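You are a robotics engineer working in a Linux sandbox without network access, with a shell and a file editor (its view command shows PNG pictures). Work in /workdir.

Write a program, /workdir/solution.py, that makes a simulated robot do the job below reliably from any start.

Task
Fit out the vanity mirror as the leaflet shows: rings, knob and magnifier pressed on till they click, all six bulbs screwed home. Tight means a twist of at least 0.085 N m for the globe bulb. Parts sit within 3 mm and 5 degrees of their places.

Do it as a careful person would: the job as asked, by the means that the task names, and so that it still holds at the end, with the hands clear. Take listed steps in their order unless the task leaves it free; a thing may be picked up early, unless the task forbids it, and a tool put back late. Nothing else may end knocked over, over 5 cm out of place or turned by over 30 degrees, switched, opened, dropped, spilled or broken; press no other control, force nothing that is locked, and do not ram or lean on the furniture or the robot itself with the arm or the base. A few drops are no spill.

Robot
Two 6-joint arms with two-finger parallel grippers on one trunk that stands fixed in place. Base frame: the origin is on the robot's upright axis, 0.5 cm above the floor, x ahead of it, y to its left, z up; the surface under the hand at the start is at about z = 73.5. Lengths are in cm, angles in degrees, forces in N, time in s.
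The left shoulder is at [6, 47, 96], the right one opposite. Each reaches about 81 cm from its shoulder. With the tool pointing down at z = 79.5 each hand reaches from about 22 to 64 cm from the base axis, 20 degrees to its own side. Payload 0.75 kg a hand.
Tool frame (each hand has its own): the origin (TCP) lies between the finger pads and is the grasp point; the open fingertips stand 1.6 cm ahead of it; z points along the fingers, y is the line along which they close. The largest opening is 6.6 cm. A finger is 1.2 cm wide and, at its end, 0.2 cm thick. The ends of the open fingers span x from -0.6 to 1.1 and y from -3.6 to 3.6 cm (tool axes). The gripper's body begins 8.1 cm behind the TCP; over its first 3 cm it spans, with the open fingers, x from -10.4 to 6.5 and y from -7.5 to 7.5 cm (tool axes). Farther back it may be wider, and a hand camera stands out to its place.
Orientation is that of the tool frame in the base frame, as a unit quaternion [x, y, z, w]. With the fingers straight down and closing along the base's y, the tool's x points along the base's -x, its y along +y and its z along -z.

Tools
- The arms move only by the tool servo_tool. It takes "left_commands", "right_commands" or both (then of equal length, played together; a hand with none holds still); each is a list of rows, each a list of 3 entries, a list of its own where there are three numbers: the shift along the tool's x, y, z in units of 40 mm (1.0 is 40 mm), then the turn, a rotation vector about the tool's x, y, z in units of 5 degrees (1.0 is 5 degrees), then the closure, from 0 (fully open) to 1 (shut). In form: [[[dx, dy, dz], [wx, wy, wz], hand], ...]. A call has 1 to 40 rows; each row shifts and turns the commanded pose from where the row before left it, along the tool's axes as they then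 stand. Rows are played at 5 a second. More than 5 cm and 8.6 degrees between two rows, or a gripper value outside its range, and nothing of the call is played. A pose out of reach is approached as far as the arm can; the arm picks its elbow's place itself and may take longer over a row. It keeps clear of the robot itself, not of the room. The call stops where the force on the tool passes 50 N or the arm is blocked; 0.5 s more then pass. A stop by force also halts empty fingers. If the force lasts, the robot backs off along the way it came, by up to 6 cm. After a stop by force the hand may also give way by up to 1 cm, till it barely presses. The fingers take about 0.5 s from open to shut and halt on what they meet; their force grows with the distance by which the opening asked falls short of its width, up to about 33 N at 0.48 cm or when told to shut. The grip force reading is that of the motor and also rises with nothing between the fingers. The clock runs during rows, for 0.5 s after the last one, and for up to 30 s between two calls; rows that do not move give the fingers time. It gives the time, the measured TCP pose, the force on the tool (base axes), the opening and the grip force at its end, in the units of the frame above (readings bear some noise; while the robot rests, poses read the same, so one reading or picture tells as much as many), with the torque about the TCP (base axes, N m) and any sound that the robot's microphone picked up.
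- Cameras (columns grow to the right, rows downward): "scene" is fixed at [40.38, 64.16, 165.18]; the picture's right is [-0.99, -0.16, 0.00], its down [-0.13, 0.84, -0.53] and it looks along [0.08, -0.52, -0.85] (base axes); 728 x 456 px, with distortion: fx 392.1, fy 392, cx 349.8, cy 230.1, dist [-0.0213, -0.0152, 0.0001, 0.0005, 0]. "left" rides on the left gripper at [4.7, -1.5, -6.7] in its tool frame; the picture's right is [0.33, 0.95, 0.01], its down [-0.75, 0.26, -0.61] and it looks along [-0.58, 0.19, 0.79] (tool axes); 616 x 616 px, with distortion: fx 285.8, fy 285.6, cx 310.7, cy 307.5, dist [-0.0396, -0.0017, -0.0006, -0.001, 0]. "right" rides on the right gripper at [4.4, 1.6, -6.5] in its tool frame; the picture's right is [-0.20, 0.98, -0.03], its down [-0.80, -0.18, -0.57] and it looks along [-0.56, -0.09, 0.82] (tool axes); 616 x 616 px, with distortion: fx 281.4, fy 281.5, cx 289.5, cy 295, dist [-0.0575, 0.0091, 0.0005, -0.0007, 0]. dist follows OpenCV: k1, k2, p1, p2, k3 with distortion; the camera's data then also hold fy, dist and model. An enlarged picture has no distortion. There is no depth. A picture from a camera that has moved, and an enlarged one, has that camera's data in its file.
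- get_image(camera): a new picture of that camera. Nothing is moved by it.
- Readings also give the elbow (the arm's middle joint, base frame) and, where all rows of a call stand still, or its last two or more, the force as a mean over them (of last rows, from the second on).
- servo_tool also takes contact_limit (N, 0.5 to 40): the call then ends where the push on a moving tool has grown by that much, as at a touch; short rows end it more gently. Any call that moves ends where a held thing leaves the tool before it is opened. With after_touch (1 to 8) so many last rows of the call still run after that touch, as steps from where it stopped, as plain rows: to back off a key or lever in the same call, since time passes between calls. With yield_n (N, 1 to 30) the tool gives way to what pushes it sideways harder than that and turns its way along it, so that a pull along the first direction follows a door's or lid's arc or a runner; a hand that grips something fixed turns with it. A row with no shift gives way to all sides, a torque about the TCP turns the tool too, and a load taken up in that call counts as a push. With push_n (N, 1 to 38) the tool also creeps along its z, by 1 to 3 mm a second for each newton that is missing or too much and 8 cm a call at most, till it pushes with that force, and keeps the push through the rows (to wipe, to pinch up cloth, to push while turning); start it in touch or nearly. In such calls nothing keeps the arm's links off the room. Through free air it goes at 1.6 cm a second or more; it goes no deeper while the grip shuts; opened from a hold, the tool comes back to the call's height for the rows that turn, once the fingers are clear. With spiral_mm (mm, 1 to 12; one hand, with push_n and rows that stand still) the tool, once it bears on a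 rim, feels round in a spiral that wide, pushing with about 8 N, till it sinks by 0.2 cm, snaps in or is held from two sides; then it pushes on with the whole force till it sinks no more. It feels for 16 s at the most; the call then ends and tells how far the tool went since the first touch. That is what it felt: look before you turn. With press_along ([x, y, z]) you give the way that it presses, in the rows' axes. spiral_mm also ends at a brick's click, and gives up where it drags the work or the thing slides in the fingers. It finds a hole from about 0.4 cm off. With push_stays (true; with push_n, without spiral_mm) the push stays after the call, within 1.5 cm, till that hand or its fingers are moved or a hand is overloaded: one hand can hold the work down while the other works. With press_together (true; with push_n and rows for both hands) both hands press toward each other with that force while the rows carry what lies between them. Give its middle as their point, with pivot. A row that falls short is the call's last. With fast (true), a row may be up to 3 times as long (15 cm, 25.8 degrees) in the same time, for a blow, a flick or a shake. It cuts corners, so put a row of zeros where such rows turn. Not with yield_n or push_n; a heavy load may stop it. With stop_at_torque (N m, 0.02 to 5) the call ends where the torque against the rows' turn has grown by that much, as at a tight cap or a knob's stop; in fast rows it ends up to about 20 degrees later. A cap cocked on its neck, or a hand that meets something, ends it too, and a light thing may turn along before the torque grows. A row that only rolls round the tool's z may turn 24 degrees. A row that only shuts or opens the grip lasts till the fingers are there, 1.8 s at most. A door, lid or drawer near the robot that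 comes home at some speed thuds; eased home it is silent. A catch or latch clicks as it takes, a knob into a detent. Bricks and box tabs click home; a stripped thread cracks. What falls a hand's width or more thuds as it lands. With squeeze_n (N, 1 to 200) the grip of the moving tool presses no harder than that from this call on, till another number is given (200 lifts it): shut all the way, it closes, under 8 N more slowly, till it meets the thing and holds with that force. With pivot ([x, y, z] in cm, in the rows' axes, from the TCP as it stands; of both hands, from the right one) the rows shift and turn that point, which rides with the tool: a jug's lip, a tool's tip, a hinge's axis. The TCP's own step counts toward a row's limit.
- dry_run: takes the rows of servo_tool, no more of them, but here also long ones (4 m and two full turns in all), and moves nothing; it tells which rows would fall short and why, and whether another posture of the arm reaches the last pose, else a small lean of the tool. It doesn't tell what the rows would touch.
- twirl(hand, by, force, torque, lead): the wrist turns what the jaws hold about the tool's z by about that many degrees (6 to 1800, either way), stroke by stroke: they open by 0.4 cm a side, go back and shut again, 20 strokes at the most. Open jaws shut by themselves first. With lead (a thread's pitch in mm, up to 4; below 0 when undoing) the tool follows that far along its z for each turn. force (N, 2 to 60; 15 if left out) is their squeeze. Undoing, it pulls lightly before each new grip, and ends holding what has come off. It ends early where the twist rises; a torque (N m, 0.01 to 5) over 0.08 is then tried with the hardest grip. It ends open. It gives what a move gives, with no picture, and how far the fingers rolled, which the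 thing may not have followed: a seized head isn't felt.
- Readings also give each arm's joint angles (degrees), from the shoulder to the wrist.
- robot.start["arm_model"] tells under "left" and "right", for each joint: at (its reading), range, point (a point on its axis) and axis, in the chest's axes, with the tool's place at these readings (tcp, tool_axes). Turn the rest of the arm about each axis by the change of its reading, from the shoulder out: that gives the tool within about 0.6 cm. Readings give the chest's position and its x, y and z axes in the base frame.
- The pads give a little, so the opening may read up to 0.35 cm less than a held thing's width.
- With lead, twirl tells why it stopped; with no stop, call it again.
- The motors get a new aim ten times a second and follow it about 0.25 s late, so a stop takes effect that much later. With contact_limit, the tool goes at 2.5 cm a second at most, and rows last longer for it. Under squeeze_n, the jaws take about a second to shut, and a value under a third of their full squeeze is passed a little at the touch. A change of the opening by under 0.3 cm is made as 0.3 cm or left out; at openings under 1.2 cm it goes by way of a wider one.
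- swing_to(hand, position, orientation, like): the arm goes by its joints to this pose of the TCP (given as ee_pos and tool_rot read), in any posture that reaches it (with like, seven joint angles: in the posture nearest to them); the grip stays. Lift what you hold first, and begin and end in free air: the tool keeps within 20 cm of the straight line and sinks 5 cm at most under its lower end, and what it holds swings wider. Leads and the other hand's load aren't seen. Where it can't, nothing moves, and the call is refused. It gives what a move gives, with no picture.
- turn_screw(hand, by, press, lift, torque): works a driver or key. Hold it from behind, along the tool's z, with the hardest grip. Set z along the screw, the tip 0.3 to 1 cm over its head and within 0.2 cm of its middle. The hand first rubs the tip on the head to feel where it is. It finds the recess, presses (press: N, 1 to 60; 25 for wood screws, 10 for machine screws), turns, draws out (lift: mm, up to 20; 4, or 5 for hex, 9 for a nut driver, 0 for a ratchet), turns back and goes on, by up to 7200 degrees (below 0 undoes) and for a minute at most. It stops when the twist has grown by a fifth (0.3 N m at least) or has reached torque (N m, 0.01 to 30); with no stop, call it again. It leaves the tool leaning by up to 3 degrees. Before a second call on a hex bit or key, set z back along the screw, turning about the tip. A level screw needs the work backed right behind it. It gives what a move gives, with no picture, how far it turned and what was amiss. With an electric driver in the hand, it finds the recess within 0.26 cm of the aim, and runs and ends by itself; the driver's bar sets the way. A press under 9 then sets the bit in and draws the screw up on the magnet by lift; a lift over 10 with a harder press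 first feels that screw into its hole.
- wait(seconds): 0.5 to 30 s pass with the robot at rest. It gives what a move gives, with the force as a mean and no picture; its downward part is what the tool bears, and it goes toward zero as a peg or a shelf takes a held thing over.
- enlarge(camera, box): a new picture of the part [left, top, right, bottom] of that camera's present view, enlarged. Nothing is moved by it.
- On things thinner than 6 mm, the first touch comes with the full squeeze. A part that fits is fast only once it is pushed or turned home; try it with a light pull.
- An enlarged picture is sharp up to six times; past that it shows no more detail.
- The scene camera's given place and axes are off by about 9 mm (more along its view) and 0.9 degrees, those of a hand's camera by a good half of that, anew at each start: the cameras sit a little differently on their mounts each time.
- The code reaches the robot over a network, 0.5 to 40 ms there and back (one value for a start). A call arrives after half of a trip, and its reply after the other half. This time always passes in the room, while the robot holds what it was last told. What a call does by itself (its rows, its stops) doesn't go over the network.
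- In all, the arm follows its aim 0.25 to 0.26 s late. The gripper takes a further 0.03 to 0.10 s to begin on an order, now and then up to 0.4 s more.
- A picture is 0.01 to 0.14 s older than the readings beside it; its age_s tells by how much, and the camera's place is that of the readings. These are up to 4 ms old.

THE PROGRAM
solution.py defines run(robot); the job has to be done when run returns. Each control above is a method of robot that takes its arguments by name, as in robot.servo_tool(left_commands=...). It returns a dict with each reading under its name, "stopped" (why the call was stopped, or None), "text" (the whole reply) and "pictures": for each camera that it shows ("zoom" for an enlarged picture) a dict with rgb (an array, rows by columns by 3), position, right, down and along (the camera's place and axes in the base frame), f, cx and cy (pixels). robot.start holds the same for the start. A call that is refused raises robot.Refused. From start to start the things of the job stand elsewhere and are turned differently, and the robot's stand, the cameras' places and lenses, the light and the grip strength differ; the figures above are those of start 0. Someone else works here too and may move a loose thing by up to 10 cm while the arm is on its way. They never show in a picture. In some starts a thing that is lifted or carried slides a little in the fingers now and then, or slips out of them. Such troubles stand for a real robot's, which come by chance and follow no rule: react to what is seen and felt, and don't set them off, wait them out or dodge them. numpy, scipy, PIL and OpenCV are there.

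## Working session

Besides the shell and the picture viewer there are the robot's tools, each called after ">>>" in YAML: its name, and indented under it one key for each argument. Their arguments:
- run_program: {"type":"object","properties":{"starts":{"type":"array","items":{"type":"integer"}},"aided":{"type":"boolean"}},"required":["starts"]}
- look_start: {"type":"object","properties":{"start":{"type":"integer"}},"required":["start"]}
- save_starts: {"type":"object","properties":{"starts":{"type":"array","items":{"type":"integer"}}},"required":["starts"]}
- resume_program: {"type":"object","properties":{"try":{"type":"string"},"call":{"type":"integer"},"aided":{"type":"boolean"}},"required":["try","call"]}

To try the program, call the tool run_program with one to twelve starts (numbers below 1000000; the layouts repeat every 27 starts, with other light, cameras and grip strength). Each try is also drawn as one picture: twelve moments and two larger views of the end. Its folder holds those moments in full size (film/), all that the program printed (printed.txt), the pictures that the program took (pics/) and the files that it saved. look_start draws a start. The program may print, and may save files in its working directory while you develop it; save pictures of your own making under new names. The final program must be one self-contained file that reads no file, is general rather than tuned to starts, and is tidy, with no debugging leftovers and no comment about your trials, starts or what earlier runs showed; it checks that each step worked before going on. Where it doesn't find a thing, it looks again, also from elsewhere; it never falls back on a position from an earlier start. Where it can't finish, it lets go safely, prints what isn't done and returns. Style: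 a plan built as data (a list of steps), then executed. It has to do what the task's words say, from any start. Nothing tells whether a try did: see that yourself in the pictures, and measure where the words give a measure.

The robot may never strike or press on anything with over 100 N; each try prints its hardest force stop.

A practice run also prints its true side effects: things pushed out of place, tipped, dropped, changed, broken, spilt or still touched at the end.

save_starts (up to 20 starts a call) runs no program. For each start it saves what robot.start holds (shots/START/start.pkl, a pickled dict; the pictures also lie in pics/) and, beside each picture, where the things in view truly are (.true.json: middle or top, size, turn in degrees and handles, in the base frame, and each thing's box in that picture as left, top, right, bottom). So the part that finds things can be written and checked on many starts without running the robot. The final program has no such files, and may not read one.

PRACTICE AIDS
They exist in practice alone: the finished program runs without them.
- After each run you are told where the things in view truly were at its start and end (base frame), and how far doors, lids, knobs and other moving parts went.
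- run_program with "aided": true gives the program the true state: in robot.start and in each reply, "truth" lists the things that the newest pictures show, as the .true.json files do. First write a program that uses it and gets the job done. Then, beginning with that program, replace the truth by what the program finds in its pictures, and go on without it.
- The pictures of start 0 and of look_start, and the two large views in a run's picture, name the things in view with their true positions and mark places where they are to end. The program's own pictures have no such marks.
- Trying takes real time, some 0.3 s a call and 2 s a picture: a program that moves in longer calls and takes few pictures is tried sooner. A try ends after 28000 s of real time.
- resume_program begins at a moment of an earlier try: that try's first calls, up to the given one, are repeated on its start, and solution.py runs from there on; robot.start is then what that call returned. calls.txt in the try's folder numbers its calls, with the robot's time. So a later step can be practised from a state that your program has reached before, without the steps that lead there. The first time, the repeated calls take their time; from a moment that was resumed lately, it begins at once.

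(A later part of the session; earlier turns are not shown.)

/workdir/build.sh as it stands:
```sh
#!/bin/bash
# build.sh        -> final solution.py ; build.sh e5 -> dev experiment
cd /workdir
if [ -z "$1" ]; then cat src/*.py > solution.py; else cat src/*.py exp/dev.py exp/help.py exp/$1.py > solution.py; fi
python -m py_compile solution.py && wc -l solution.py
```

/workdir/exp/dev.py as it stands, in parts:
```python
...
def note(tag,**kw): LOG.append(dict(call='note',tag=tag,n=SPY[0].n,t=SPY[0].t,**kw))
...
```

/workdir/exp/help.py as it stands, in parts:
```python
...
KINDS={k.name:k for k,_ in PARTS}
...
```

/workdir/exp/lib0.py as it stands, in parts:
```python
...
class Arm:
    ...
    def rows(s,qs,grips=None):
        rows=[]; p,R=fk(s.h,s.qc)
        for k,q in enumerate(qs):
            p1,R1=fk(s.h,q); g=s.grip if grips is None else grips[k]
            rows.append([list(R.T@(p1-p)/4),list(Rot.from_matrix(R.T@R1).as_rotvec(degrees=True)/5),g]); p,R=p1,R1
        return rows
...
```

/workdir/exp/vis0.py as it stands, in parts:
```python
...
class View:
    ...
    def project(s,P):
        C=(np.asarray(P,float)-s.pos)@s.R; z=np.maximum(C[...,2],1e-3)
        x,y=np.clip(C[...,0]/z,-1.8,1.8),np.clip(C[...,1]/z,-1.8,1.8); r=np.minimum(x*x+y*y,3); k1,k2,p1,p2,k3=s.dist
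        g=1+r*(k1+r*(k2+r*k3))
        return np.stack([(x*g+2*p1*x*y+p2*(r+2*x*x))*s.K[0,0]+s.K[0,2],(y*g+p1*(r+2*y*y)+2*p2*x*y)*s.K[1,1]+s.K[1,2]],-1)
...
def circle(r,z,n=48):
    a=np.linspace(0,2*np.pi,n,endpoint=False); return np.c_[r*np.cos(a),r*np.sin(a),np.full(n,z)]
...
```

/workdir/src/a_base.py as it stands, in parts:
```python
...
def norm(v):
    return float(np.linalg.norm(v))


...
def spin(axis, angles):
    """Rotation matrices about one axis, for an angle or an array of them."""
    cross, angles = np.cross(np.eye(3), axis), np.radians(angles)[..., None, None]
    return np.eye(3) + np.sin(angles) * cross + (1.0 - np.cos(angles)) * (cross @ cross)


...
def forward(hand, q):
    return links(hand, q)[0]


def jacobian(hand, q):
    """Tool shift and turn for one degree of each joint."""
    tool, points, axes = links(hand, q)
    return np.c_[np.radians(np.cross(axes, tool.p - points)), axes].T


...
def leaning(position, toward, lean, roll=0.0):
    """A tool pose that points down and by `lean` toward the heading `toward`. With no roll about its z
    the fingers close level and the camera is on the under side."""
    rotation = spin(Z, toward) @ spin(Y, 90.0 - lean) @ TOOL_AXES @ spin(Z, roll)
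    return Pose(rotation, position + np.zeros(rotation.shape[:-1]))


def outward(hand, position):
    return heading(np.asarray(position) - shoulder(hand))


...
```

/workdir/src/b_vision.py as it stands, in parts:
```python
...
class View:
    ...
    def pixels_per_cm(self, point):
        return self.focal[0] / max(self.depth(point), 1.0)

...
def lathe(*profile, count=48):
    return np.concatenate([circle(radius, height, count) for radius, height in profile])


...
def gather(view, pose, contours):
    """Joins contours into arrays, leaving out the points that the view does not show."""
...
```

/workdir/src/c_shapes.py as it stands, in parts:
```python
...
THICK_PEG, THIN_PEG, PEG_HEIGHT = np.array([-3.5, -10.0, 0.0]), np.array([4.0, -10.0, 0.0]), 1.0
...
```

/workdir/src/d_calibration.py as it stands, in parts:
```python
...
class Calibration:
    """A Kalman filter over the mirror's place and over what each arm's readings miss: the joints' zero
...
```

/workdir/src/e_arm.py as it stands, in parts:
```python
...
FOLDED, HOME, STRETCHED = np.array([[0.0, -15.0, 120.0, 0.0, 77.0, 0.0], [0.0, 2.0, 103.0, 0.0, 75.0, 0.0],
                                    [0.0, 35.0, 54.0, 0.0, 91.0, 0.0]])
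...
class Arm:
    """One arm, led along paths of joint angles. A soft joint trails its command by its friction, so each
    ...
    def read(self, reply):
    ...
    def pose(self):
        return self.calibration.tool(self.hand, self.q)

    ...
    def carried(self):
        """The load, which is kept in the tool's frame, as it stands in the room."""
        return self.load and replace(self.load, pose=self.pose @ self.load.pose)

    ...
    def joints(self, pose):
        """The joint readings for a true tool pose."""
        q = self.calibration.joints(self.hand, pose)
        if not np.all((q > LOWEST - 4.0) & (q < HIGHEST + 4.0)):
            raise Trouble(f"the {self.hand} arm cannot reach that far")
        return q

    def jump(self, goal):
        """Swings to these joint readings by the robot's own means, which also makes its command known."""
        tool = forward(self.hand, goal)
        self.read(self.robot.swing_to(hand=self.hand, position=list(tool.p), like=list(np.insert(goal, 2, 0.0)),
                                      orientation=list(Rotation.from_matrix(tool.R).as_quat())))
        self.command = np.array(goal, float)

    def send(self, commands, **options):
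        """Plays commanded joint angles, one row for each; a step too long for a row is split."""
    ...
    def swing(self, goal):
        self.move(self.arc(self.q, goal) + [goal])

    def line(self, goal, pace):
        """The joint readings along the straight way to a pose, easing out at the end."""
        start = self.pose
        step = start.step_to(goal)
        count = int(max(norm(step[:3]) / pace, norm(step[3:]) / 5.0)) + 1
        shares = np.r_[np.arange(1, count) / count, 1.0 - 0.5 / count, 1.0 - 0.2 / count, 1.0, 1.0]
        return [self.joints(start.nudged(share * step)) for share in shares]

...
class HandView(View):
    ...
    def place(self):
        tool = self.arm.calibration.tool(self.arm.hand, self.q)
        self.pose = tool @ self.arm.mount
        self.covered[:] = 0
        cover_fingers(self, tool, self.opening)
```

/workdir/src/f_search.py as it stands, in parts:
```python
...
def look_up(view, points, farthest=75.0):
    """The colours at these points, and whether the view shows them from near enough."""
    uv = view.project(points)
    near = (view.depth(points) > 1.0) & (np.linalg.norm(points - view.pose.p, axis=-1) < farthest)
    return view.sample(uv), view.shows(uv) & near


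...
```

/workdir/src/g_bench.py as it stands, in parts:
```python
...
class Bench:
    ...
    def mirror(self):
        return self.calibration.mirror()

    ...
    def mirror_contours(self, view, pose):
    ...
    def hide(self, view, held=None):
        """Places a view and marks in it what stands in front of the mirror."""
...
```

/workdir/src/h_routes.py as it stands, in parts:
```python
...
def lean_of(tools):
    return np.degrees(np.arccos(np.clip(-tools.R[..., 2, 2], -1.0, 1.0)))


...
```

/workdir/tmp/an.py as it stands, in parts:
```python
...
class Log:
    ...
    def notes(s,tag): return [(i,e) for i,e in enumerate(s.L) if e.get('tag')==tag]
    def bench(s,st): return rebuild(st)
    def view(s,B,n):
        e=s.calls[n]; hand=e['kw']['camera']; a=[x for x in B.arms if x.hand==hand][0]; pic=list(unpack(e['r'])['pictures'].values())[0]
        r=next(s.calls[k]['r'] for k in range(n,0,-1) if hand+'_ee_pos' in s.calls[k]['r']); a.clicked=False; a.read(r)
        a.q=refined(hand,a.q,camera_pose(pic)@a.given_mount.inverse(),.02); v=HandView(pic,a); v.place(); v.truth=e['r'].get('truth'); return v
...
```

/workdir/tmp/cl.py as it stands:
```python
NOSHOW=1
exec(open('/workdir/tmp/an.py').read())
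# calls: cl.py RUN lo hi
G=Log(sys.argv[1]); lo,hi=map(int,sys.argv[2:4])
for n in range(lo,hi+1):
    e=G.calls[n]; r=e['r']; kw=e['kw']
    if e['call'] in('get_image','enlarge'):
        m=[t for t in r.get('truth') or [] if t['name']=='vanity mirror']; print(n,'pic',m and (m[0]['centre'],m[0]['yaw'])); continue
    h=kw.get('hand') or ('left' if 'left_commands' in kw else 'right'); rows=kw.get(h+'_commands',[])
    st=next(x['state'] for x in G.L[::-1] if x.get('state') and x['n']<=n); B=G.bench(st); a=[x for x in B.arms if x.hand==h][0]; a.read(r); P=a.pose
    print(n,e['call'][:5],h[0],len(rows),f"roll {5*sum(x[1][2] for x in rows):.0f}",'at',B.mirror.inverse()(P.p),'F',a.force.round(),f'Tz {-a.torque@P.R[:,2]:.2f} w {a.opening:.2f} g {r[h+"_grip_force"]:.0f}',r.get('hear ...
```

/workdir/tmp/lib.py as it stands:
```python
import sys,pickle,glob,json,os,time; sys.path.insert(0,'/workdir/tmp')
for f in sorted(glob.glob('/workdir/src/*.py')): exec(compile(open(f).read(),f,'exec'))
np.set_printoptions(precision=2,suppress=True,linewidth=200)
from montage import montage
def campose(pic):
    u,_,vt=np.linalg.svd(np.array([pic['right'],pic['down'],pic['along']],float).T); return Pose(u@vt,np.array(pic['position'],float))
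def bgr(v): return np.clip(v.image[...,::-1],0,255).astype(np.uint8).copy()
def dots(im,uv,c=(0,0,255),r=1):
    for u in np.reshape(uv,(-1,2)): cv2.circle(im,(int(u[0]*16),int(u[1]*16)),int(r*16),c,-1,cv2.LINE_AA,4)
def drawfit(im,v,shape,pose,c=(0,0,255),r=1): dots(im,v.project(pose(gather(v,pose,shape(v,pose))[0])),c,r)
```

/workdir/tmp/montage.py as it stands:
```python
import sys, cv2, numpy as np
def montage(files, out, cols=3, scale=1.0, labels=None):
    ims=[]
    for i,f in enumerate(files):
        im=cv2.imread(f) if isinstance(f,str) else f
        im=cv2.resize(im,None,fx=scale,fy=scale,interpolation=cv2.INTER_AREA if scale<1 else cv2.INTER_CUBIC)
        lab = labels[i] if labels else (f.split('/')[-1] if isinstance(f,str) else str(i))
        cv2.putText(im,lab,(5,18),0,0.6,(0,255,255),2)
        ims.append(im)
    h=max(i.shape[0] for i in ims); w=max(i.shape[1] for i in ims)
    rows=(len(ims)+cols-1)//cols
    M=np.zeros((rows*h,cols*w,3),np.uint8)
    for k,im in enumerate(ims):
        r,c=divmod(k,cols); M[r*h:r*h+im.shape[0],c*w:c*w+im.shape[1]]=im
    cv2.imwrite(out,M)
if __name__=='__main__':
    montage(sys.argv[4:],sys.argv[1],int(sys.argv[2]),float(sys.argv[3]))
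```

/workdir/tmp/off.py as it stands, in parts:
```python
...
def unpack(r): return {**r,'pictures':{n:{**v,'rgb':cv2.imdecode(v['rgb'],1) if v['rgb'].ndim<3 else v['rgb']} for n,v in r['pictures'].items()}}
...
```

```bash
cd /workdir && cat > tmp/po2.py <<'E'
NOSHOW=1
exec(open('/workdir/tmp/an.py').read())
# first descents: believed offset in (radial, tangential), depth, force
for run in sys.argv[2:]:
    G=Log(run); print('==',run); cur=None
    for e in G.L:
        t=e.get('tag')
        if t=='>put_on': cur=e; rows=[]; hand=e['args'][1][1]; step=e['args'][2]
        elif cur and t=='<sight_mirror':
            B=G.bench(e['state']); a=[x for x in B.arms if x.hand==hand][0]; c=a.carried().pose; S=B.mirror(step[2]); o=c.p-S; k=KINDS[step[1]]
            if k.entering+1<o[2]<k.entering+3 and G.calls[e['n']+1]['call']=='servo_tool':
                a.read(G.calls[e['n']+1]['r']); o=(a.carried().pose.p-S)@spin(Z,outward(hand,S)); rows.append(f"[{o[0]*10:.1f} {o[1]*10:.1f} z{(o[2]-k.entering)*10:.1f} F{a.force[2]:.0f}]")
        elif cur and t in('<put_on','!put_on'):
            if step[1][0] in sys.argv[1] and rows: print(cur['n'],step[1][:4],hand[0],round(float(lean_of(a.pose))),*rows)
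            cur=None
E
python tmp/po2.py krm 022_start0 022_start3 022_start21 022_start8 | cut -c1-200
```

```text
== 022_start0
60 knob r 15 [-0.2 -0.4 z-4.0 F3]
98 magn r 39 [1.1 -0.2 z-2.0 F6] [0.7 0.7 z-1.7 F6] [2.7 -1.0 z0.2 F4] [4.4 -0.6 z1.6 F1]
195 magn r 39 [0.7 0.2 z-1.7 F6] [1.5 -0.8 z-0.5 F7] [0.7 0.5 z-1.3 F4] [0.3 0.0 z-2.1 F5]
341 magn r 40 [0.7 0.7 z-2.1 F14] [0.6 -0.7 z-1.0 F8] [1.3 0.8 z-0.9 F7] [1.8 0.9 z-0.0 F6]
439 ring r 30 [0.1 0.1 z-5.7 F2]
472 ring r 11 [-0.7 0.0 z-9.3 F2]
523 ring l 22 [0.7 1.2 z-0.6 F10] [2.3 1.2 z0.4 F5] [1.8 1.0 z0.2 F8] [3.8 0.6 z-0.1 F6]
613 ring l 20 [0.9 -0.7 z-0.7 F7] [2.9 -1.0 z0.1 F6] [-0.6 0.2 z-4.7 F2]
663 ring r 1 [0.2 0.1 z-8.8 F2]
707 ring l 10 [-1.0 0.4 z-7.4 F1]
761 ring l 10 [-0.1 0.2 z-6.1 F2]
== 022_start3
60 knob r 0 [0.2 0.1 z-3.2 F4]
97 magn r 0 [-0.2 0.0 z-6.7 F2]
132 ring r 0 [-0.9 0.4 z-7.3 F2]
166 ring r 1 [1.4 -0.4 z-0.5 F14] [0.1 -0.2 z-6.7 F2]
208 ring r 2 [0.0 -0.7 z-1.3 F11] [0.1 0.5 z-5.9 F2]
253 ring r 45 [-0.2 0.3 z-4.8 F3]
298 ring r 38 [1.4 -0.2 z-2.5 F5] [0.2 0.1 z-6.9 F2]
351 ring r 21 [0.7 1.6 z-0.2 F7] [3.0 2.3 z0.4 F6] [1.5 1.8 z-0.1 F9] [0.7 1.9 z0.0 F8]
442 ring r 10 [-0.8 -0.0 z-10.9 F2]
== 022_start21
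60 knob r 5 [0.5 -0.3 z-3.9 F12] [0.0 -0.2 z-3.7 F4] [-0.1 -0.2 z-3.7 F6] [-0.0 -0.3 z-3.6 F5]
159 knob r 4 [0.4 0.2 z-3.7 F5] [-0.1 0.2 z-6.2 F2]
202 magn r 0 [-0.3 0.4 z-5.7 F2]
236 ring r 20 [1.2 0.2 z-1.1 F6] [0.5 0.1 z-5.8 F2]
280 ring r 38 [-0.4 0.3 z-7.1 F3]
385 ring l 37 [0.1 -0.2 z-4.8 F2] [0.1 -0.6 z-5.1 F2]
436 ring r 0 [1.7 1.8 z0.1 F12] [1.3 1.7 z0.3 F9] [0.2 1.1 z-0.7 F11] [1.2 0.1 z-1.1 F14]
528 ring r 0 [2.1 -0.2 z-0.1 F16] [-0.1 -0.3 z-4.3 F2]
572 ring r 10 [-0.6 -0.2 z-7.1 F2]
608 ring r 18 [-0.8 -0.3 z-7.8 F2]
== 022_start8
61 knob r 10 [0.9 -0.7 z-3.3 F2]
143 magn l 38 [0.9 -0.6 z-1.7 F11] [0.9 -0.4 z-1.0 F12] [0.4 -0.2 z-1.1 F9] [1.5 0.2 z-0.3 F11]
241 magn l 0 [0.1 0.3 z-5.3 F2]
275 ring r 20 [0.2 -1.0 z-5.2 F2]
311 ring r 16 [0.9 0.1 z-1.0 F5] [2.1 0.7 z-1.2 F6] [0.1 -0.2 z-4.8 F3]
363 ring r 1 [0.4 0.0 z-6.8 F2]
416 ring l 1 [1.6 1.0 z-0.1 F11] [-1.3 0.5 z-6.7 F1]
483 ring l 3 [0.8 0.5 z-0.9 F10] [1.0 0.8 z-0.5 F11] [1.0 0.2 z-1.2 F11] [1.4 0.1 z-2.1 F10]
573 ring l 3 [1.5 0.9 z-0.5 F7] [0.4 -0.1 z-3.9 F2]
619 ring r 45 [0.1 0.1 z-8.9 F3]
```

```bash
cd /workdir && cat > tmp/je.py <<'E'
NOSHOW=1
exec(open('/workdir/tmp/an.py').read())
R=[]
for run in sys.argv[1:]:
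    G=Log(run)
    for e in G.L:
        t=e.get('tag')
        if t=='>follow': b=e
        elif t=='<follow' and e['args'][1] and len(e['args'][1])>=5 and e['result']:
            path=np.array(e['args'][1]); q0=b['args'][0][2]; q=e['args'][0][2]; cmd=e['args'][0][3]; h=e['args'][0][1]
            d=np.abs(np.diff(path,axis=0)).max(1)
            if not(d[-1]<1e-9 and d[-2]<.8*d[-3]) or G.calls.get(e['n']+1,{}).get('call')!='get_image': continue
            if forward(h,path[-1]).p[2]>forward(h,q0).p[2]-2: continue
            R.append((run+h[0],path[-1]-q0,q-path[-1],cmd-q,path[-1]))
pickle.dump(R,open('tmp/je.pkl','wb'))
D,E,Ld=(np.array([r[k] for r in R]) for k in(1,2,3)); print(len(R))
for j in range(6):
    print('j',j+1,end=' ')
    for lo,hi in((0,.1),(.1,.4),(.4,1.2),(1.2,3),(3,99)):
        m=(np.abs(D[:,j])>=lo)&(np.abs(D[:,j])<hi); x=E[m,j]*np.sign(D[m,j])
        print(f'| {lo}-{hi}: n{m.sum()} {x.mean() if m.any() else 0:.2f}±{x.std() if m.any() else 0:.2f}',end=' ')
    print()
E
python tmp/je.py 022_start0 022_start3 022_start21 022_start8
```

```text
149
j 1 | 0-0.1: n75 0.03±0.08 | 0.1-0.4: n66 -0.03±0.10 | 0.4-1.2: n6 -0.05±0.08 | 1.2-3: n2 -0.01±0.08 | 3-99: n0 0.00±0.00 
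j 2 | 0-0.1: n0 0.00±0.00 | 0.1-0.4: n4 0.30±0.27 | 0.4-1.2: n6 -0.20±0.30 | 1.2-3: n49 -0.08±0.34 | 3-99: n90 -0.06±0.27 
j 3 | 0-0.1: n4 -0.18±0.67 | 0.1-0.4: n8 -0.13±0.40 | 0.4-1.2: n19 0.01±0.42 | 1.2-3: n64 -0.05±0.32 | 3-99: n54 -0.23±0.48 
j 4 | 0-0.1: n30 0.01±0.17 | 0.1-0.4: n45 -0.08±0.17 | 0.4-1.2: n36 -0.04±0.20 | 1.2-3: n20 -0.17±0.27 | 3-99: n18 -0.08±0.41 
j 5 | 0-0.1: n0 0.00±0.00 | 0.1-0.4: n0 0.00±0.00 | 0.4-1.2: n0 0.00±0.00 | 1.2-3: n11 0.17±0.19 | 3-99: n138 -0.15±0.34 
j 6 | 0-0.1: n25 0.02±0.17 | 0.1-0.4: n39 -0.00±0.23 | 0.4-1.2: n23 -0.02±0.24 | 1.2-3: n28 -0.05±0.32 | 3-99: n34 0.02±0.35 
```

```bash
cd /workdir && cat > tmp/je2.py <<'E'
import pickle,numpy as np,cv2
R=pickle.load(open('/workdir/tmp/je.pkl','rb')); names=sorted(set(r[0] for r in R))
cols=[(0,0,255),(0,128,255),(0,160,0),(200,200,0),(255,0,0),(255,0,255),(0,0,0),(128,128,128)]
im=np.full((900,1500,3),255,np.uint8)
for j in range(6):
  for row,(f,lo,hi) in enumerate(((lambda r:r[1][j],-12,12),(lambda r:r[4][1],-10,70),(lambda r:r[4][4],0,120))):
    x0,y0=j*250,row*300; cv2.rectangle(im,(x0,y0),(x0+249,y0+299),(0,0,0)); 
    for v in range(-3,2): cv2.line(im,(x0,int(y0+100-v*60)),(x0+249,int(y0+100-v*60)),(200,200,200) if v else (0,0,0))
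    for r in R:
        p=(int(x0+np.clip((f(r)-lo)/(hi-lo),0,1)*249),int(y0+100-r[3][j]*60)); c=cols[names.index(r[0])]
        if row==0 or abs(r[1][j])>1: cv2.circle(im,p,3,c,-1 if r[1][j]>0 else 1)
    cv2.putText(im,f'j{j+1} lead vs '+('move','q2','q5')[row],(x0+4,y0+15),0,.5,(0,0,0))
cv2.imwrite('/workdir/tmp/m0.png',im)
E
python tmp/je2.py
```

```text
(no output)
```

View /workdir/tmp/m0.png

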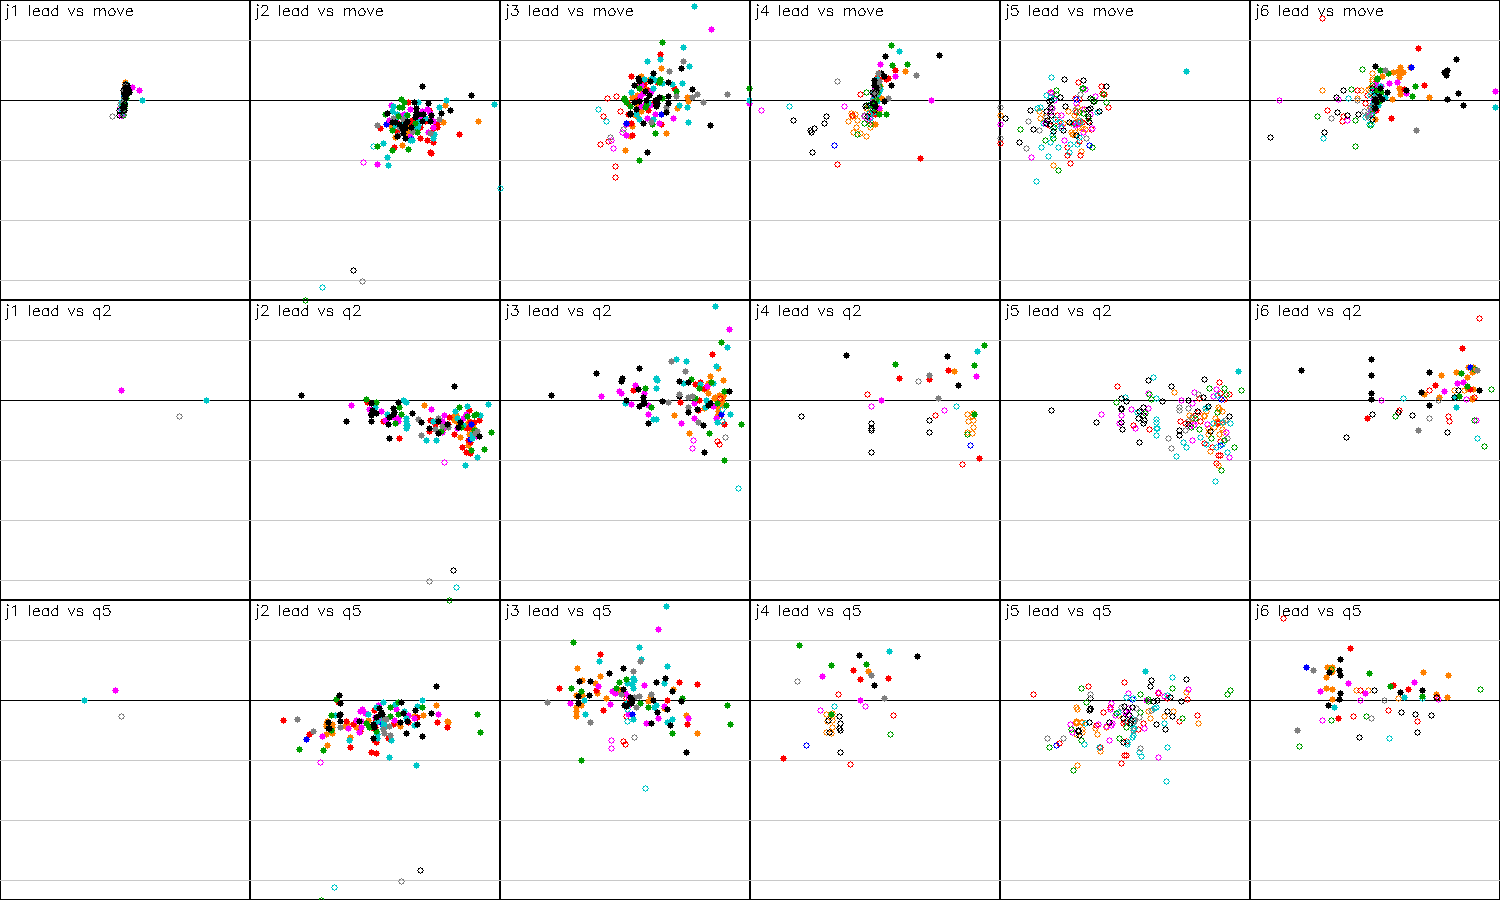

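```bash
cd /workdir && cat > tmp/je3.py <<'E'
exec(open('/workdir/tmp/lib.py').read())
R=pickle.load(open('/workdir/tmp/je.pkl','rb'))
R=[r for r in R if r[1][1]>1 and r[1][2]>1 and r[1][4]<-1]
L=np.array([r[3] for r in R]); print(len(R),L.mean(0),L.std(0)); print(np.corrcoef(L.T))
C=[]
for r in R:
    h='left' if r[0][-1]=='l' else 'right'; d=(r[3]-L.mean(0))*[0,1,1,0,1,0]; s=jacobian(h,r[4])@d; W=spin(Z,outward(h,forward(h,r[4]).p)); C.append(np.r_[s[:3]@W*10,s[3:]@W])
C=np.array(C); print('cart std mm/deg',C.std(0)); print(np.corrcoef(C[:,[0,2,4]].T))
print('lag1',[round(np.corrcoef(L[1:,j],L[:-1,j])[0,1],2) for j in range(6)])
E
python tmp/je3.py; cat > tmp/je4.py <<'E'
NOSHOW=1
exec(open('/workdir/tmp/an.py').read())
G=Log(sys.argv[1]); lo,hi=map(int,sys.argv[2:4])
for e in G.L:
    t=e.get('tag')
    if not lo<=e.get('n',0)<=hi: continue
    if t=='>follow': b=e
    elif t=='<follow':
        q0=b['args'][0][2]; q=e['args'][0][2]; cmd=e['args'][0][3]; print(e['n'],'move',q-q0,'lead',cmd-q)
    elif e['call']=='swing_to': print(e['n'],'jump lead',np.delete(e['kw']['like'],2)-np.delete(e['r'][e['kw']['hand']+'_joint angles'],2))
E
python tmp/je4.py 022_start21 436 468
```

```text
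101 [ 0.01 -0.37  0.06  0.03 -0.31  0.04] [0.14 0.2  0.36 0.33 0.33 0.29]
[[ 1.   -0.    0.05 -0.46 -0.07  0.47]
 [-0.    1.   -0.71  0.02  0.77 -0.01]
 [ 0.05 -0.71  1.   -0.01 -0.84 -0.08]
 [-0.46  0.02 -0.01  1.    0.06 -0.8 ]
 [-0.07  0.77 -0.84  0.06  1.    0.03]
 [ 0.47 -0.01 -0.08 -0.8   0.03  1.  ]]
cart std mm/deg [0.89 0.21 1.4  0.06 0.26 0.1 ]
[[ 1.    0.76 -0.75]
 [ 0.76  1.   -0.73]
 [-0.75 -0.73  1.  ]]
lag1 [np.float64(0.11), np.float64(0.18), np.float64(0.16), np.float64(0.07), np.float64(0.15), np.float64(0.0)]
437 move [ 0.01 -0.16 -0.19 -0.01  0.69  0.02] lead [ 0.06 -2.58 -0.65  0.12  0.11  0.14]
438 move [ 43.86   4.57 -19.37  -0.35  14.97 194.03] lead [ 0.3  -0.48 -0.48 -0.02  0.07  0.45]
439 jump lead [ 0.16 -0.43 -0.47 -0.05  0.05  0.29]
440 move [ 0.08  0.02  0.   -0.02 -0.03  0.14] lead [ 0.17 -2.4  -0.14 -0.04 -0.14  0.32]
442 move [-0.21  4.02  2.3  -0.13 -6.45  0.48] lead [-0.21 -0.43  0.32  0.13 -0.47 -0.13]
444 move [ 0.2   1.88  1.45  0.24 -3.52 -0.59] lead [ 0.07  0.04  0.46  0.1  -0.95  0.09]
445 move [ 0.12 -3.36 -1.86  0.12  5.85 -0.17] lead [ 0.17 -2.95 -0.52 -0.02  0.13  0.27]
446 move [-0.43 -2.09 -1.46  0.03  3.72 -0.01] lead [-0.05 -2.87 -0.51 -0.24  0.14  0.37]
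447 jump lead [ 0.02 -2.65 -0.52 -0.23  0.12  0.37]
448 move [ 0.38 -0.32 -0.14 -0.23  0.28  0.3 ] lead [ 0.17 -2.7  -0.46 -0.04 -0.08  0.04]
450 move [-0.15  4.05  2.39 -0.06 -6.64  0.16] lead [-0.17 -0.48  0.35  0.   -0.59 -0.09]
452 move [ 0.31  1.76  1.38 -0.46 -3.69  0.48] lead [ 0.12  0.05  0.52 -0.29 -1.09  0.15]
453 move [ 0.17 -3.95 -1.4  -0.16  5.69 -0.  ] lead [ 0.1  -2.72 -0.94 -0.13  0.29  0.15]
454 move [-0.28 -2.09 -1.7   0.06  4.09 -0.05] lead [-0.07 -2.58 -0.81 -0.19 -0.04  0.2 ]
455 jump lead [-0.09 -2.55 -0.52 -0.22 -0.07  0.24]
456 move [ 0.21  0.05 -0.22  0.01 -0.05  0.26] lead [ 0.11 -0.44 -0.54 -0.1  -0.55 -0.05]
458 move [-0.31  3.83  3.22  0.16 -7.21 -0.22] lead [-0.11 -0.04 -0.33  0.15  0.03 -0.2 ]
460 move [ 0.2   2.11  0.87 -0.3  -3.03  0.22] lead [ 0.12  0.51 -0.4  -0.05 -0.3   0.  ]
461 move [ 0.18 -3.96 -1.94  0.3   5.87 -0.17] lead [ 0.1  -2.68 -0.75  0.01  0.31 -0.03]
462 move [-0.28 -1.6  -2.18 -0.18  4.26 -0.11] lead [-0.05 -2.74 -0.68 -0.06  0.17  0.07]
463 jump lead [ 0.04 -2.69 -0.6  -0.07  0.16  0.11]
464 move [ 0.14 -0.14  0.04 -0.01  0.02  0.11] lead [ 0.23 -2.66 -0.06 -0.04  0.19 -0.02]
466 move [-0.26  4.26  2.44  0.59 -6.46 -0.57] lead [-0.16 -0.35  0.19  0.14 -0.32  0.08]
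468 move [ 0.04  1.91  1.1  -0.4  -3.28  0.48] lead [ 0.21  0.06  0.39 -0.02 -0.8   0.01]
```

```bash
cd /workdir && ls runs | head -30 | tr '\n' ' '; grep -n "def main" -A32 runs/010*/solution.py | cut -c1-170 | tail -34
```

```text
002_start1 004_start0 005_start0 006_start25 007_start25 008_start12 009_start12 010_start25 011_start25 012_start25 013_start25 014_start25 015_start25 016_start25 017_start1 017_start11 017_start12 017_start15 017_start16 017_start20 017_start3 017_start7 018_start27 018_start30 018_start35 018_start39 018_start42 018_start48 018_start49 018_start50 686:def main(robot):
687-    C=Calibration(); A={h:Arm(robot,h,C) for h in SIDE}
688-    for a in A.values(): a.jump(HOME); print(a.command-a.q, a.pose.p)
689-    a=A['right']; b=A['left']
690-    # gripper shape
691-    a.swing(a.joints(leaning([30,-12,97],outward('right',[30,-12,0]),0,0)))
692-    P=Pose(np.eye(3),np.zeros(3))
693-    for lean,roll in((0,0),):
694-        a.swing(a.joints(leaning([36,-16,103],80,62,0)) if a.joints(leaning([36,-16,103],80,62,0)) is not None else a.calibration.joints('right',leaning([36,-16,103],
695-    print('cam',a.pose.p,a.q)
696-    for roll in(0,45,90,135,170,-90):
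697-        b.swing(b.joints(leaning([38,12,88],outward('left',[38,12,0]),0,roll))); v=a.look(); note('shape',ql=b.q,qr=a.q)
698-    b.grip(0); v=a.look(); note('shape',ql=b.q,qr=a.q); b.grip(6.6)
699-    b.swing(HOME); a.swing(HOME)
700-    # hysteresis loops
701-    for p,lean,aside in(([38,-15,88],0,0),([55,0,88],35,0),([45,-10,88],40,35)):
702-        q=a.joints(leaning(p,outward('right',p)+aside,lean)); a.swing(q); c0=a.command.copy()
703-        for s in [0,.15,.3,.45,.6,.8,1,1.2,1.4,1.7,2,2.2,2.05,1.9,1.75,1.6,1.4,1.2,1,.8,.6,.4,.2,0]:
704-            a.send([c0+s*np.array([.4,-1,.8,.6,.6,.6])]*2); note('loop',c=a.command,q=a.q,f=a.force)
```

```bash
cd /workdir && cat > exp/e15.py <<'E'
def main(robot):
    C=Calibration(); a=Arm(robot,'right',C); a.jump(HOME)
    p=[48,-18,90]; q=a.joints(leaning(p,outward('right',p),0)); a.swing(q); a.jump(q); E=np.eye(6)
    def go(tag,c,n=2): a.send([c]*n if np.ndim(c)==1 else c); note('loop',what=tag,c=a.command,q=a.q)
    for j,d in((4,.12),(2,.1),(1,.06),(0,.05)):
        go('pre',a.command+E[j]*3,4)
        for k in range(14): go(f'stair{j+1}',a.command+E[j]*d)
    c=a.command.copy(); D=np.array([0,4,2.4,0,-6.5,0])
    for tag,sh in(('ease',[.33,.67,.83,.93,1,1]),('long',[.33,.67,.83,.93]+[1]*8),('even',np.r_[np.linspace(0,1,5)[1:],1]),('slow',np.r_[np.linspace(0,1,16)[1:],1]),('step',[1,1])):
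        for k in range(5):
            a.send([c-D*2,c-D*2,c-D,c-D]); go(tag,[c-D*(1-s) for s in sh])
    for k in range(5):
        a.send([c-D*2,c-D*2,c-D,c-D]); a.jump(c); note('loop',what='jump',c=a.command,q=a.q)
        go('after',c)
E
./build.sh e15
```

```text
1981 solution.py
```

>>> run_program:
  starts: [1]
  aided: true

```text
start 1: the program ran to its end; ended at 184 s after 128 calls; force stops 0; side effects: none; picture: runs/023_start1/film.png
truly, at the start (base frame, cm): 
truly, at the end (base frame, cm): vanity mirror middle [52.7, 2.6, 76.7], turned 86.0 degrees; trim ring middle [41.9, -15.7, 75.3], turned -49.0 degrees; trim ring middle [51.5, -16.1, 75.3], turned -84.0 degrees; trim ring middle [59.7, -22.9, 75.3], turned -75.0 degrees; trim ring middle [51.7, -23.2, 75.3], turned -7.0 degrees; trim ring middle [31.3, -10.6, 75.3], turned 44.0 degrees; trim ring middle [42.2, -31.3, 75.3], turned 117.0 degrees; globe bulb middle [50.6, 47.6, 76.2], turned 122.0 degrees; globe bulb middle [37.4, 41.9, 76.2], turned -99.0 degrees; globe bulb middle [61.9, 40.1, 76.2], turned 69.0 degrees; globe bulb middle [30.5, 19.4, 76.3], turned 128.0 degrees; globe bulb middle [63.4, 26.1, 76.3], turned -116.0 degrees; globe bulb middle [51.6, 23.1, 76.3], turned 78.0 degrees; dimmer knob middle [33.9, -33.0, 75.5], turned -176.0 degrees; magnifying mirror middle [65.9, -34.9, 75.4], turned 65.0 degrees; leaflet middle [78.8, 3.7, 87.9], turned -92.0 degrees
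calls 128 pics 0 t 184 cpu 0
```

```bash
cd /workdir && cat > tmp/lp.py <<'E'
import pickle,sys,glob,numpy as np,itertools
L=[e for e in pickle.load(open(glob.glob(f'/workdir/runs/{sys.argv[1]}*/log.pkl')[0],'rb')) if e.get('tag')=='loop']
D={}
for e in L: D.setdefault(e['what'],[]).append(e)
for w,es in D.items():
    Q=np.array([e['q'] for e in es]); C=np.array([e['c'] for e in es])
    if w.startswith('stair'):
        print(w)
        for j in range(6):
            if np.ptp(Q[:,j])>.06: print('   j',j+1,*[f'{x*100:.0f}' for x in Q[:,j]-Q[0,j]])
    elif w!='pre': print(w,'|'.join(' '.join(f'{x*100:.0f}' for x in (C-Q)[:,j]) for j in (1,2,4)))
E
python tmp/lp.py 023
```

```text
stair5
   j 2 0 0 0 0 -2 -1 -1 3 4 4 4 3 3 3
   j 4 0 0 0 0 10 6 6 2 2 2 2 1 0 0
   j 5 0 0 0 0 13 22 22 100 100 100 100 101 133 133
   j 6 0 0 0 0 5 5 5 6 6 6 6 6 4 4
stair3
   j 2 0 2 5 3 2 1 -1 3 3 5 5 5 3 3
   j 3 0 14 14 18 19 42 69 96 96 94 94 94 96 96
   j 4 0 3 3 3 3 1 1 2 2 -5 -6 -6 -7 -7
   j 5 0 42 43 40 34 24 -6 -23 -23 39 39 39 34 34
   j 6 0 3 3 3 3 4 4 4 14 11 11 11 11 11
stair2
   j 2 0 1 37 37 37 36 36 37 37 68 77 79 79 79
   j 3 0 22 20 20 20 22 22 20 20 23 25 25 25 25
   j 5 0 -17 -16 -16 -16 -15 -15 -16 -16 4 2 4 4 -7
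stair1
   j 1 0 0 3 4 4 6 21 21 21 28 28 28 40 45
   j 2 0 0 -0 -2 -2 -2 5 6 6 5 5 5 8 13
   j 4 0 0 1 2 2 3 3 9 9 10 10 10 13 11
   j 5 0 0 0 2 2 2 0 -11 -11 -11 -11 -11 -13 -12
   j 6 0 0 1 2 2 2 4 -29 -29 -27 -27 -27 -23 -24
ease -60 -60 -63 -62 -54|52 75 82 72 60|-66 -75 -76 -67 -66
long -67 -72 -52 -59 -51|86 94 44 66 58|-76 -77 -54 -65 -69
even -54 -43 -43 -42 -43|62 43 43 34 44|-66 -56 -56 -53 -63
slow -51 -41 -59 -47 -51|55 49 73 80 93|-64 -69 -87 -94 -94
step -55 -46 -42 -33 -44|101 70 62 55 61|-102 -85 -78 -82 -76
jump -53 -34 -34 -31 -43|61 40 35 34 51|-74 -66 -62 -64 -67
after -54 -43 -36 -50 -46|55 33 31 35 49|-62 -46 -55 -56 -58
```

```bash
cd /workdir && python tmp/cl.py 022_start21 66 70; python tmp/cl.py 022_start21 176 180; python tmp/cl.py 022_start0 104 110; python tmp/cl.py 022_start3 66 70; cat > tmp/v2.py <<'E'
NOSHOW=1
exec(open('/workdir/tmp/an.py').read())
# crops around the load: v2.py run:n ...
ims=[];Gs={}
for a in sys.argv[1:]:
    run,n=a.split(':'); n=int(n); G=Gs[run]=Gs.get(run) or Log(run)
    st=[e for e in G.L if e['call']=='note' and e.get('state') and e['n']==n and e['tag'][0]=='<'][:3][-1]
    B=G.bench(st['state']); v=G.view(B,n); B.hide(v,v.arm.carried()); c=v.project(v.arm.pose([.4,0,1.8])).astype(int); s=2.2; h=110
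    im=cv2.resize(bgr(v),None,fx=s,fy=s,interpolation=cv2.INTER_CUBIC); pr=v.project; 
    def dr(P,col): dots(im,(pr(P)+.5)*s-.5,col,1)
    dr(B.mirror(gather(v,B.mirror,B.mirror_contours(v,B.mirror))[0]),(0,0,255)); v.place()
    for peg,r in((THIN_PEG,.3),(THICK_PEG,.45)): dr(B.mirror(peg+lathe((r,0),(r-.1,1),count=12)),(0,255,0))
    if v.arm.load: P=v.arm.carried().pose; dr(P(gather(v,P,v.arm.load.kind.contours(v,P))[0]),(255,128,0))
    ims.append(im[max(int((c[1]-h)*s),0):int((c[1]+h)*s),int((c[0]-h)*s):int((c[0]+h)*s)])
montage(ims,'tmp/m0.png',3,1,sys.argv[1:])
E
python tmp/v2.py 022_start21:64 022_start21:66 022_start21:69 022_start0:103 022_start0:106 022_start0:114
```

```text
66 pic ([50.9, -2.1, 75.8], -8.0)
67 servo r 6 roll -0 at [ 3.63 -9.95  2.72] F [ 4.  4. 12.] Tz -0.05 w 2.51 g 33  
68 servo r 5 roll -0 at [ 3.63 -9.95  2.72] F [-3.  0.  9.] Tz -0.03 w 2.51 g 33  
69 pic ([50.9, -2.1, 75.8], -8.0)
70 servo r 7 roll 0 at [  3.32 -10.16   6.2 ] F [-1. -1. -4.] Tz 0.04 w 2.51 g 33  
176 pic ([50.9, -2.2, 75.8], -8.0)
177 servo r 6 roll -0 at [ 3.58 -9.96  2.36] F [2. 2. 2.] Tz -0.01 w 2.51 g 33  
178 servo r 4 roll -0 at [ 3.58 -9.96  1.99] F [-1. -0.  3.] Tz -0.06 w 2.51 g 33  
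179 pic ([50.9, -2.2, 75.8], -8.0)
180 servo r 3 roll 0 at [  3.54 -10.01   1.6 ] F [3. 3. 4.] Tz -0.06 w 3.80 g 0  
104 servo r 6 roll -0 at [ -3.07 -10.07   4.79] F [-2. -4.  3.] Tz 0.01 w 5.23 g 33  
105 pic ([52.8, 6.6, 75.6], -102.0)
106 servo r 6 roll 0 at [ -3.39 -10.01   3.04] F [-12. -19.   6.] Tz -0.06 w 5.23 g 33  
107 servo r 7 roll -0 at [-3.45 -9.96  7.69] F [ 0. -0. -4.] Tz -0.01 w 5.23 g 33  
108 servo r 5 roll 1 at [  0.63 -11.43  10.47] F [ 7.  9. -2.] Tz 0.01 w 5.23 g 33  
109 swing r 0 roll 0 at [  0.66 -11.43  10.46] F [ 6. 10. -2.] Tz 0.01 w 5.23 g 33  
110 servo r 4 roll -1 at [  0.93 -11.48  10.06] F [0. 0. 1.] Tz 0.00 w 5.23 g 32  
66 servo r 7 roll 0 at [ 3.59 -9.81  5.36] F [1. 1. 2.] Tz -0.01 w 2.48 g 32  
67 pic ([48.3, -8.1, 76.1], -97.0)
68 servo r 6 roll 0 at [ 3.63 -9.87  2.73] F [-2. -2.  4.] Tz -0.02 w 2.48 g 32  
69 servo r 5 roll 0 at [ 3.54 -9.84  2.2 ] F [-4. -4.  3.] Tz -0.01 w 2.48 g 32  
70 pic ([48.3, -8.1, 76.1], -97.0)Traceback (most recent call last):
  File "/workdir/tmp/v2.py", line 7, in <module>
    st=[e for e in G.L if e['call']=='note' and e.get('state') and e['n']==n and e['tag'][0]=='<'][:3][-1]
       ~~~~~~~~~~~~~~~~~~~~~~~~~~~~~~~~~~~~~~~~~~~~~~~~~~~~~~~~~~~~~~~~~~~~~~~~~~~~~~~~~~~~~~~~~~~~~~~^^^^
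IndexError: list index out of range
```

View /workdir/tmp/m0.png

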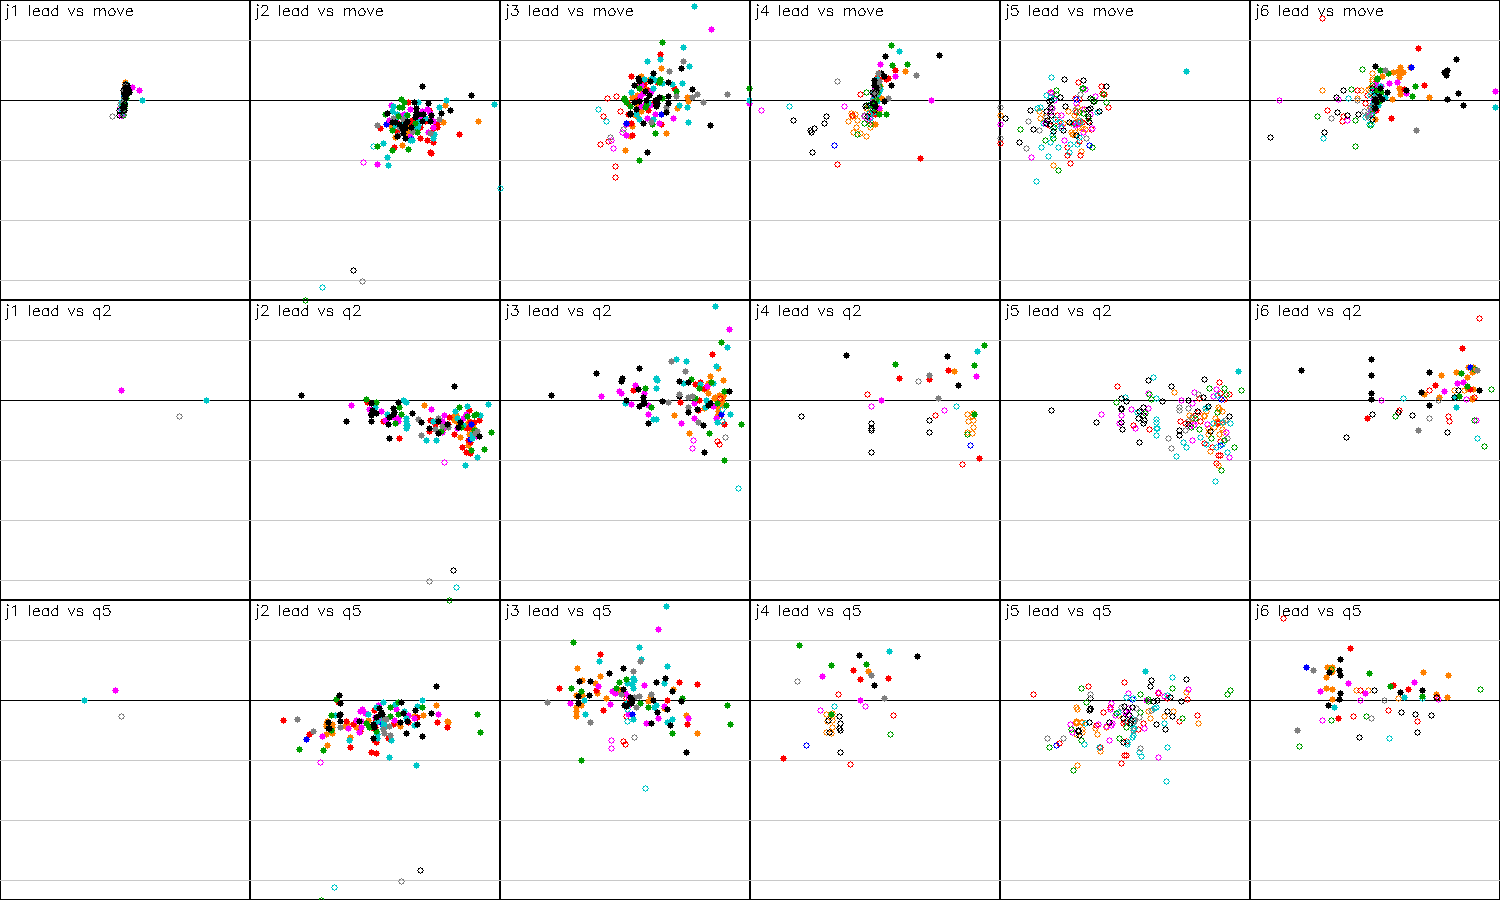

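```bash
cd /workdir && sed -i 's/G=Gs\[run\]=Gs.get(run) or Log(run)/G=Gs[run]=Gs.get(run) or Log(run); n=G.lastpic(n)/' tmp/v2.py && rm tmp/m0.png && python tmp/v2.py 022_start21:64 022_start21:66 022_start21:69 022_start0:103 022_start0:106 022_start0:114
```

```text
(no output)
```

View /workdir/tmp/m0.png

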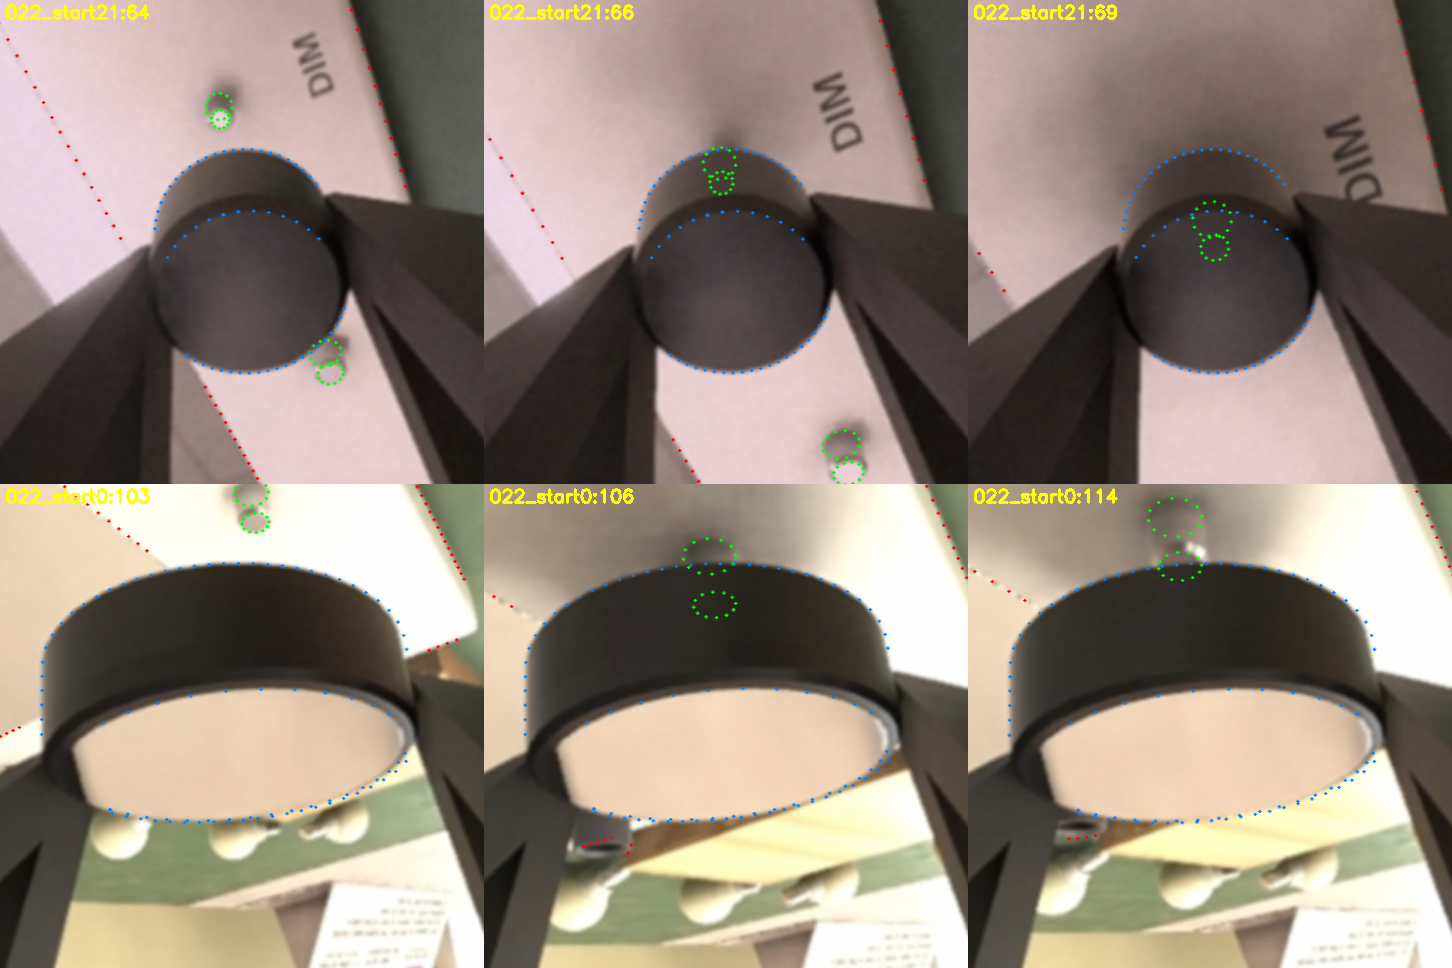

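```bash
cd /workdir && cat > tmp/pg.py <<'E'
NOSHOW=1
exec(open('/workdir/tmp/an.py').read())
C={0:[],1:[]}
for run in sys.argv[1:]:
    G=Log(run); own={0:[],1:[]}
    for i,e in G.notes('<follow_mirror'):
        n=e['n']
        if G.calls[n]['call']!='get_image' or n>420 or n<44: continue
        B=G.bench(e['state']); v=G.view(B,n); B.hide(v,v.arm.carried())
        for k,(peg,r) in enumerate(((THIN_PEG,.3),(THICK_PEG,.45))):
            if any(s.seat is peg and s.placed for s in B.plan): continue
            P=B.mirror(peg+lathe((r+.2,0),(r+.2,1),count=12))
            if not look_up(v,P,30)[1].all(): continue
            a,b=v.project(B.mirror(np.array([peg,peg+Z]))); c=(a+b)/2; h=1.1*v.pixels_per_cm(P[0]); s=150/h
            M=np.array([[s,0,150-s*c[0]],[0,s,150-s*c[1]]]); im=cv2.warpAffine(list(unpack(G.calls[n]['r'])['pictures'].values())[0]['rgb'][...,::-1].copy(),M,(300,300),flags=cv2.INTER_CUBIC)
            im=cv2.normalize(im,None,0,255,cv2.NORM_MINMAX)
            for rr,hh,col in((r,0,(0,255,0)),(r-.1,1,(0,0,255)),(r-.1,.8,(255,0,0))): dots(im,v.project(B.mirror(peg+circle(rr,hh,12)))*s+M[:,2],col,1.2)
            own[k].append((norm(a-b),im,f'{run[-2:]}:{n}'))
    for k in C: C[k]+=sorted(own[k],key=lambda x:-x[0])[:4:3]
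L=[x for k in C for x in sorted(C[k],key=lambda x:-x[0])[:5]]
montage([x[1] for x in L],'tmp/m0.png',5,1,[x[2] for x in L])
E
rm tmp/m0.png; python tmp/pg.py 022_start0 022_start8 022_start21 022_start3 021_start15
```

```text
(no output)
```

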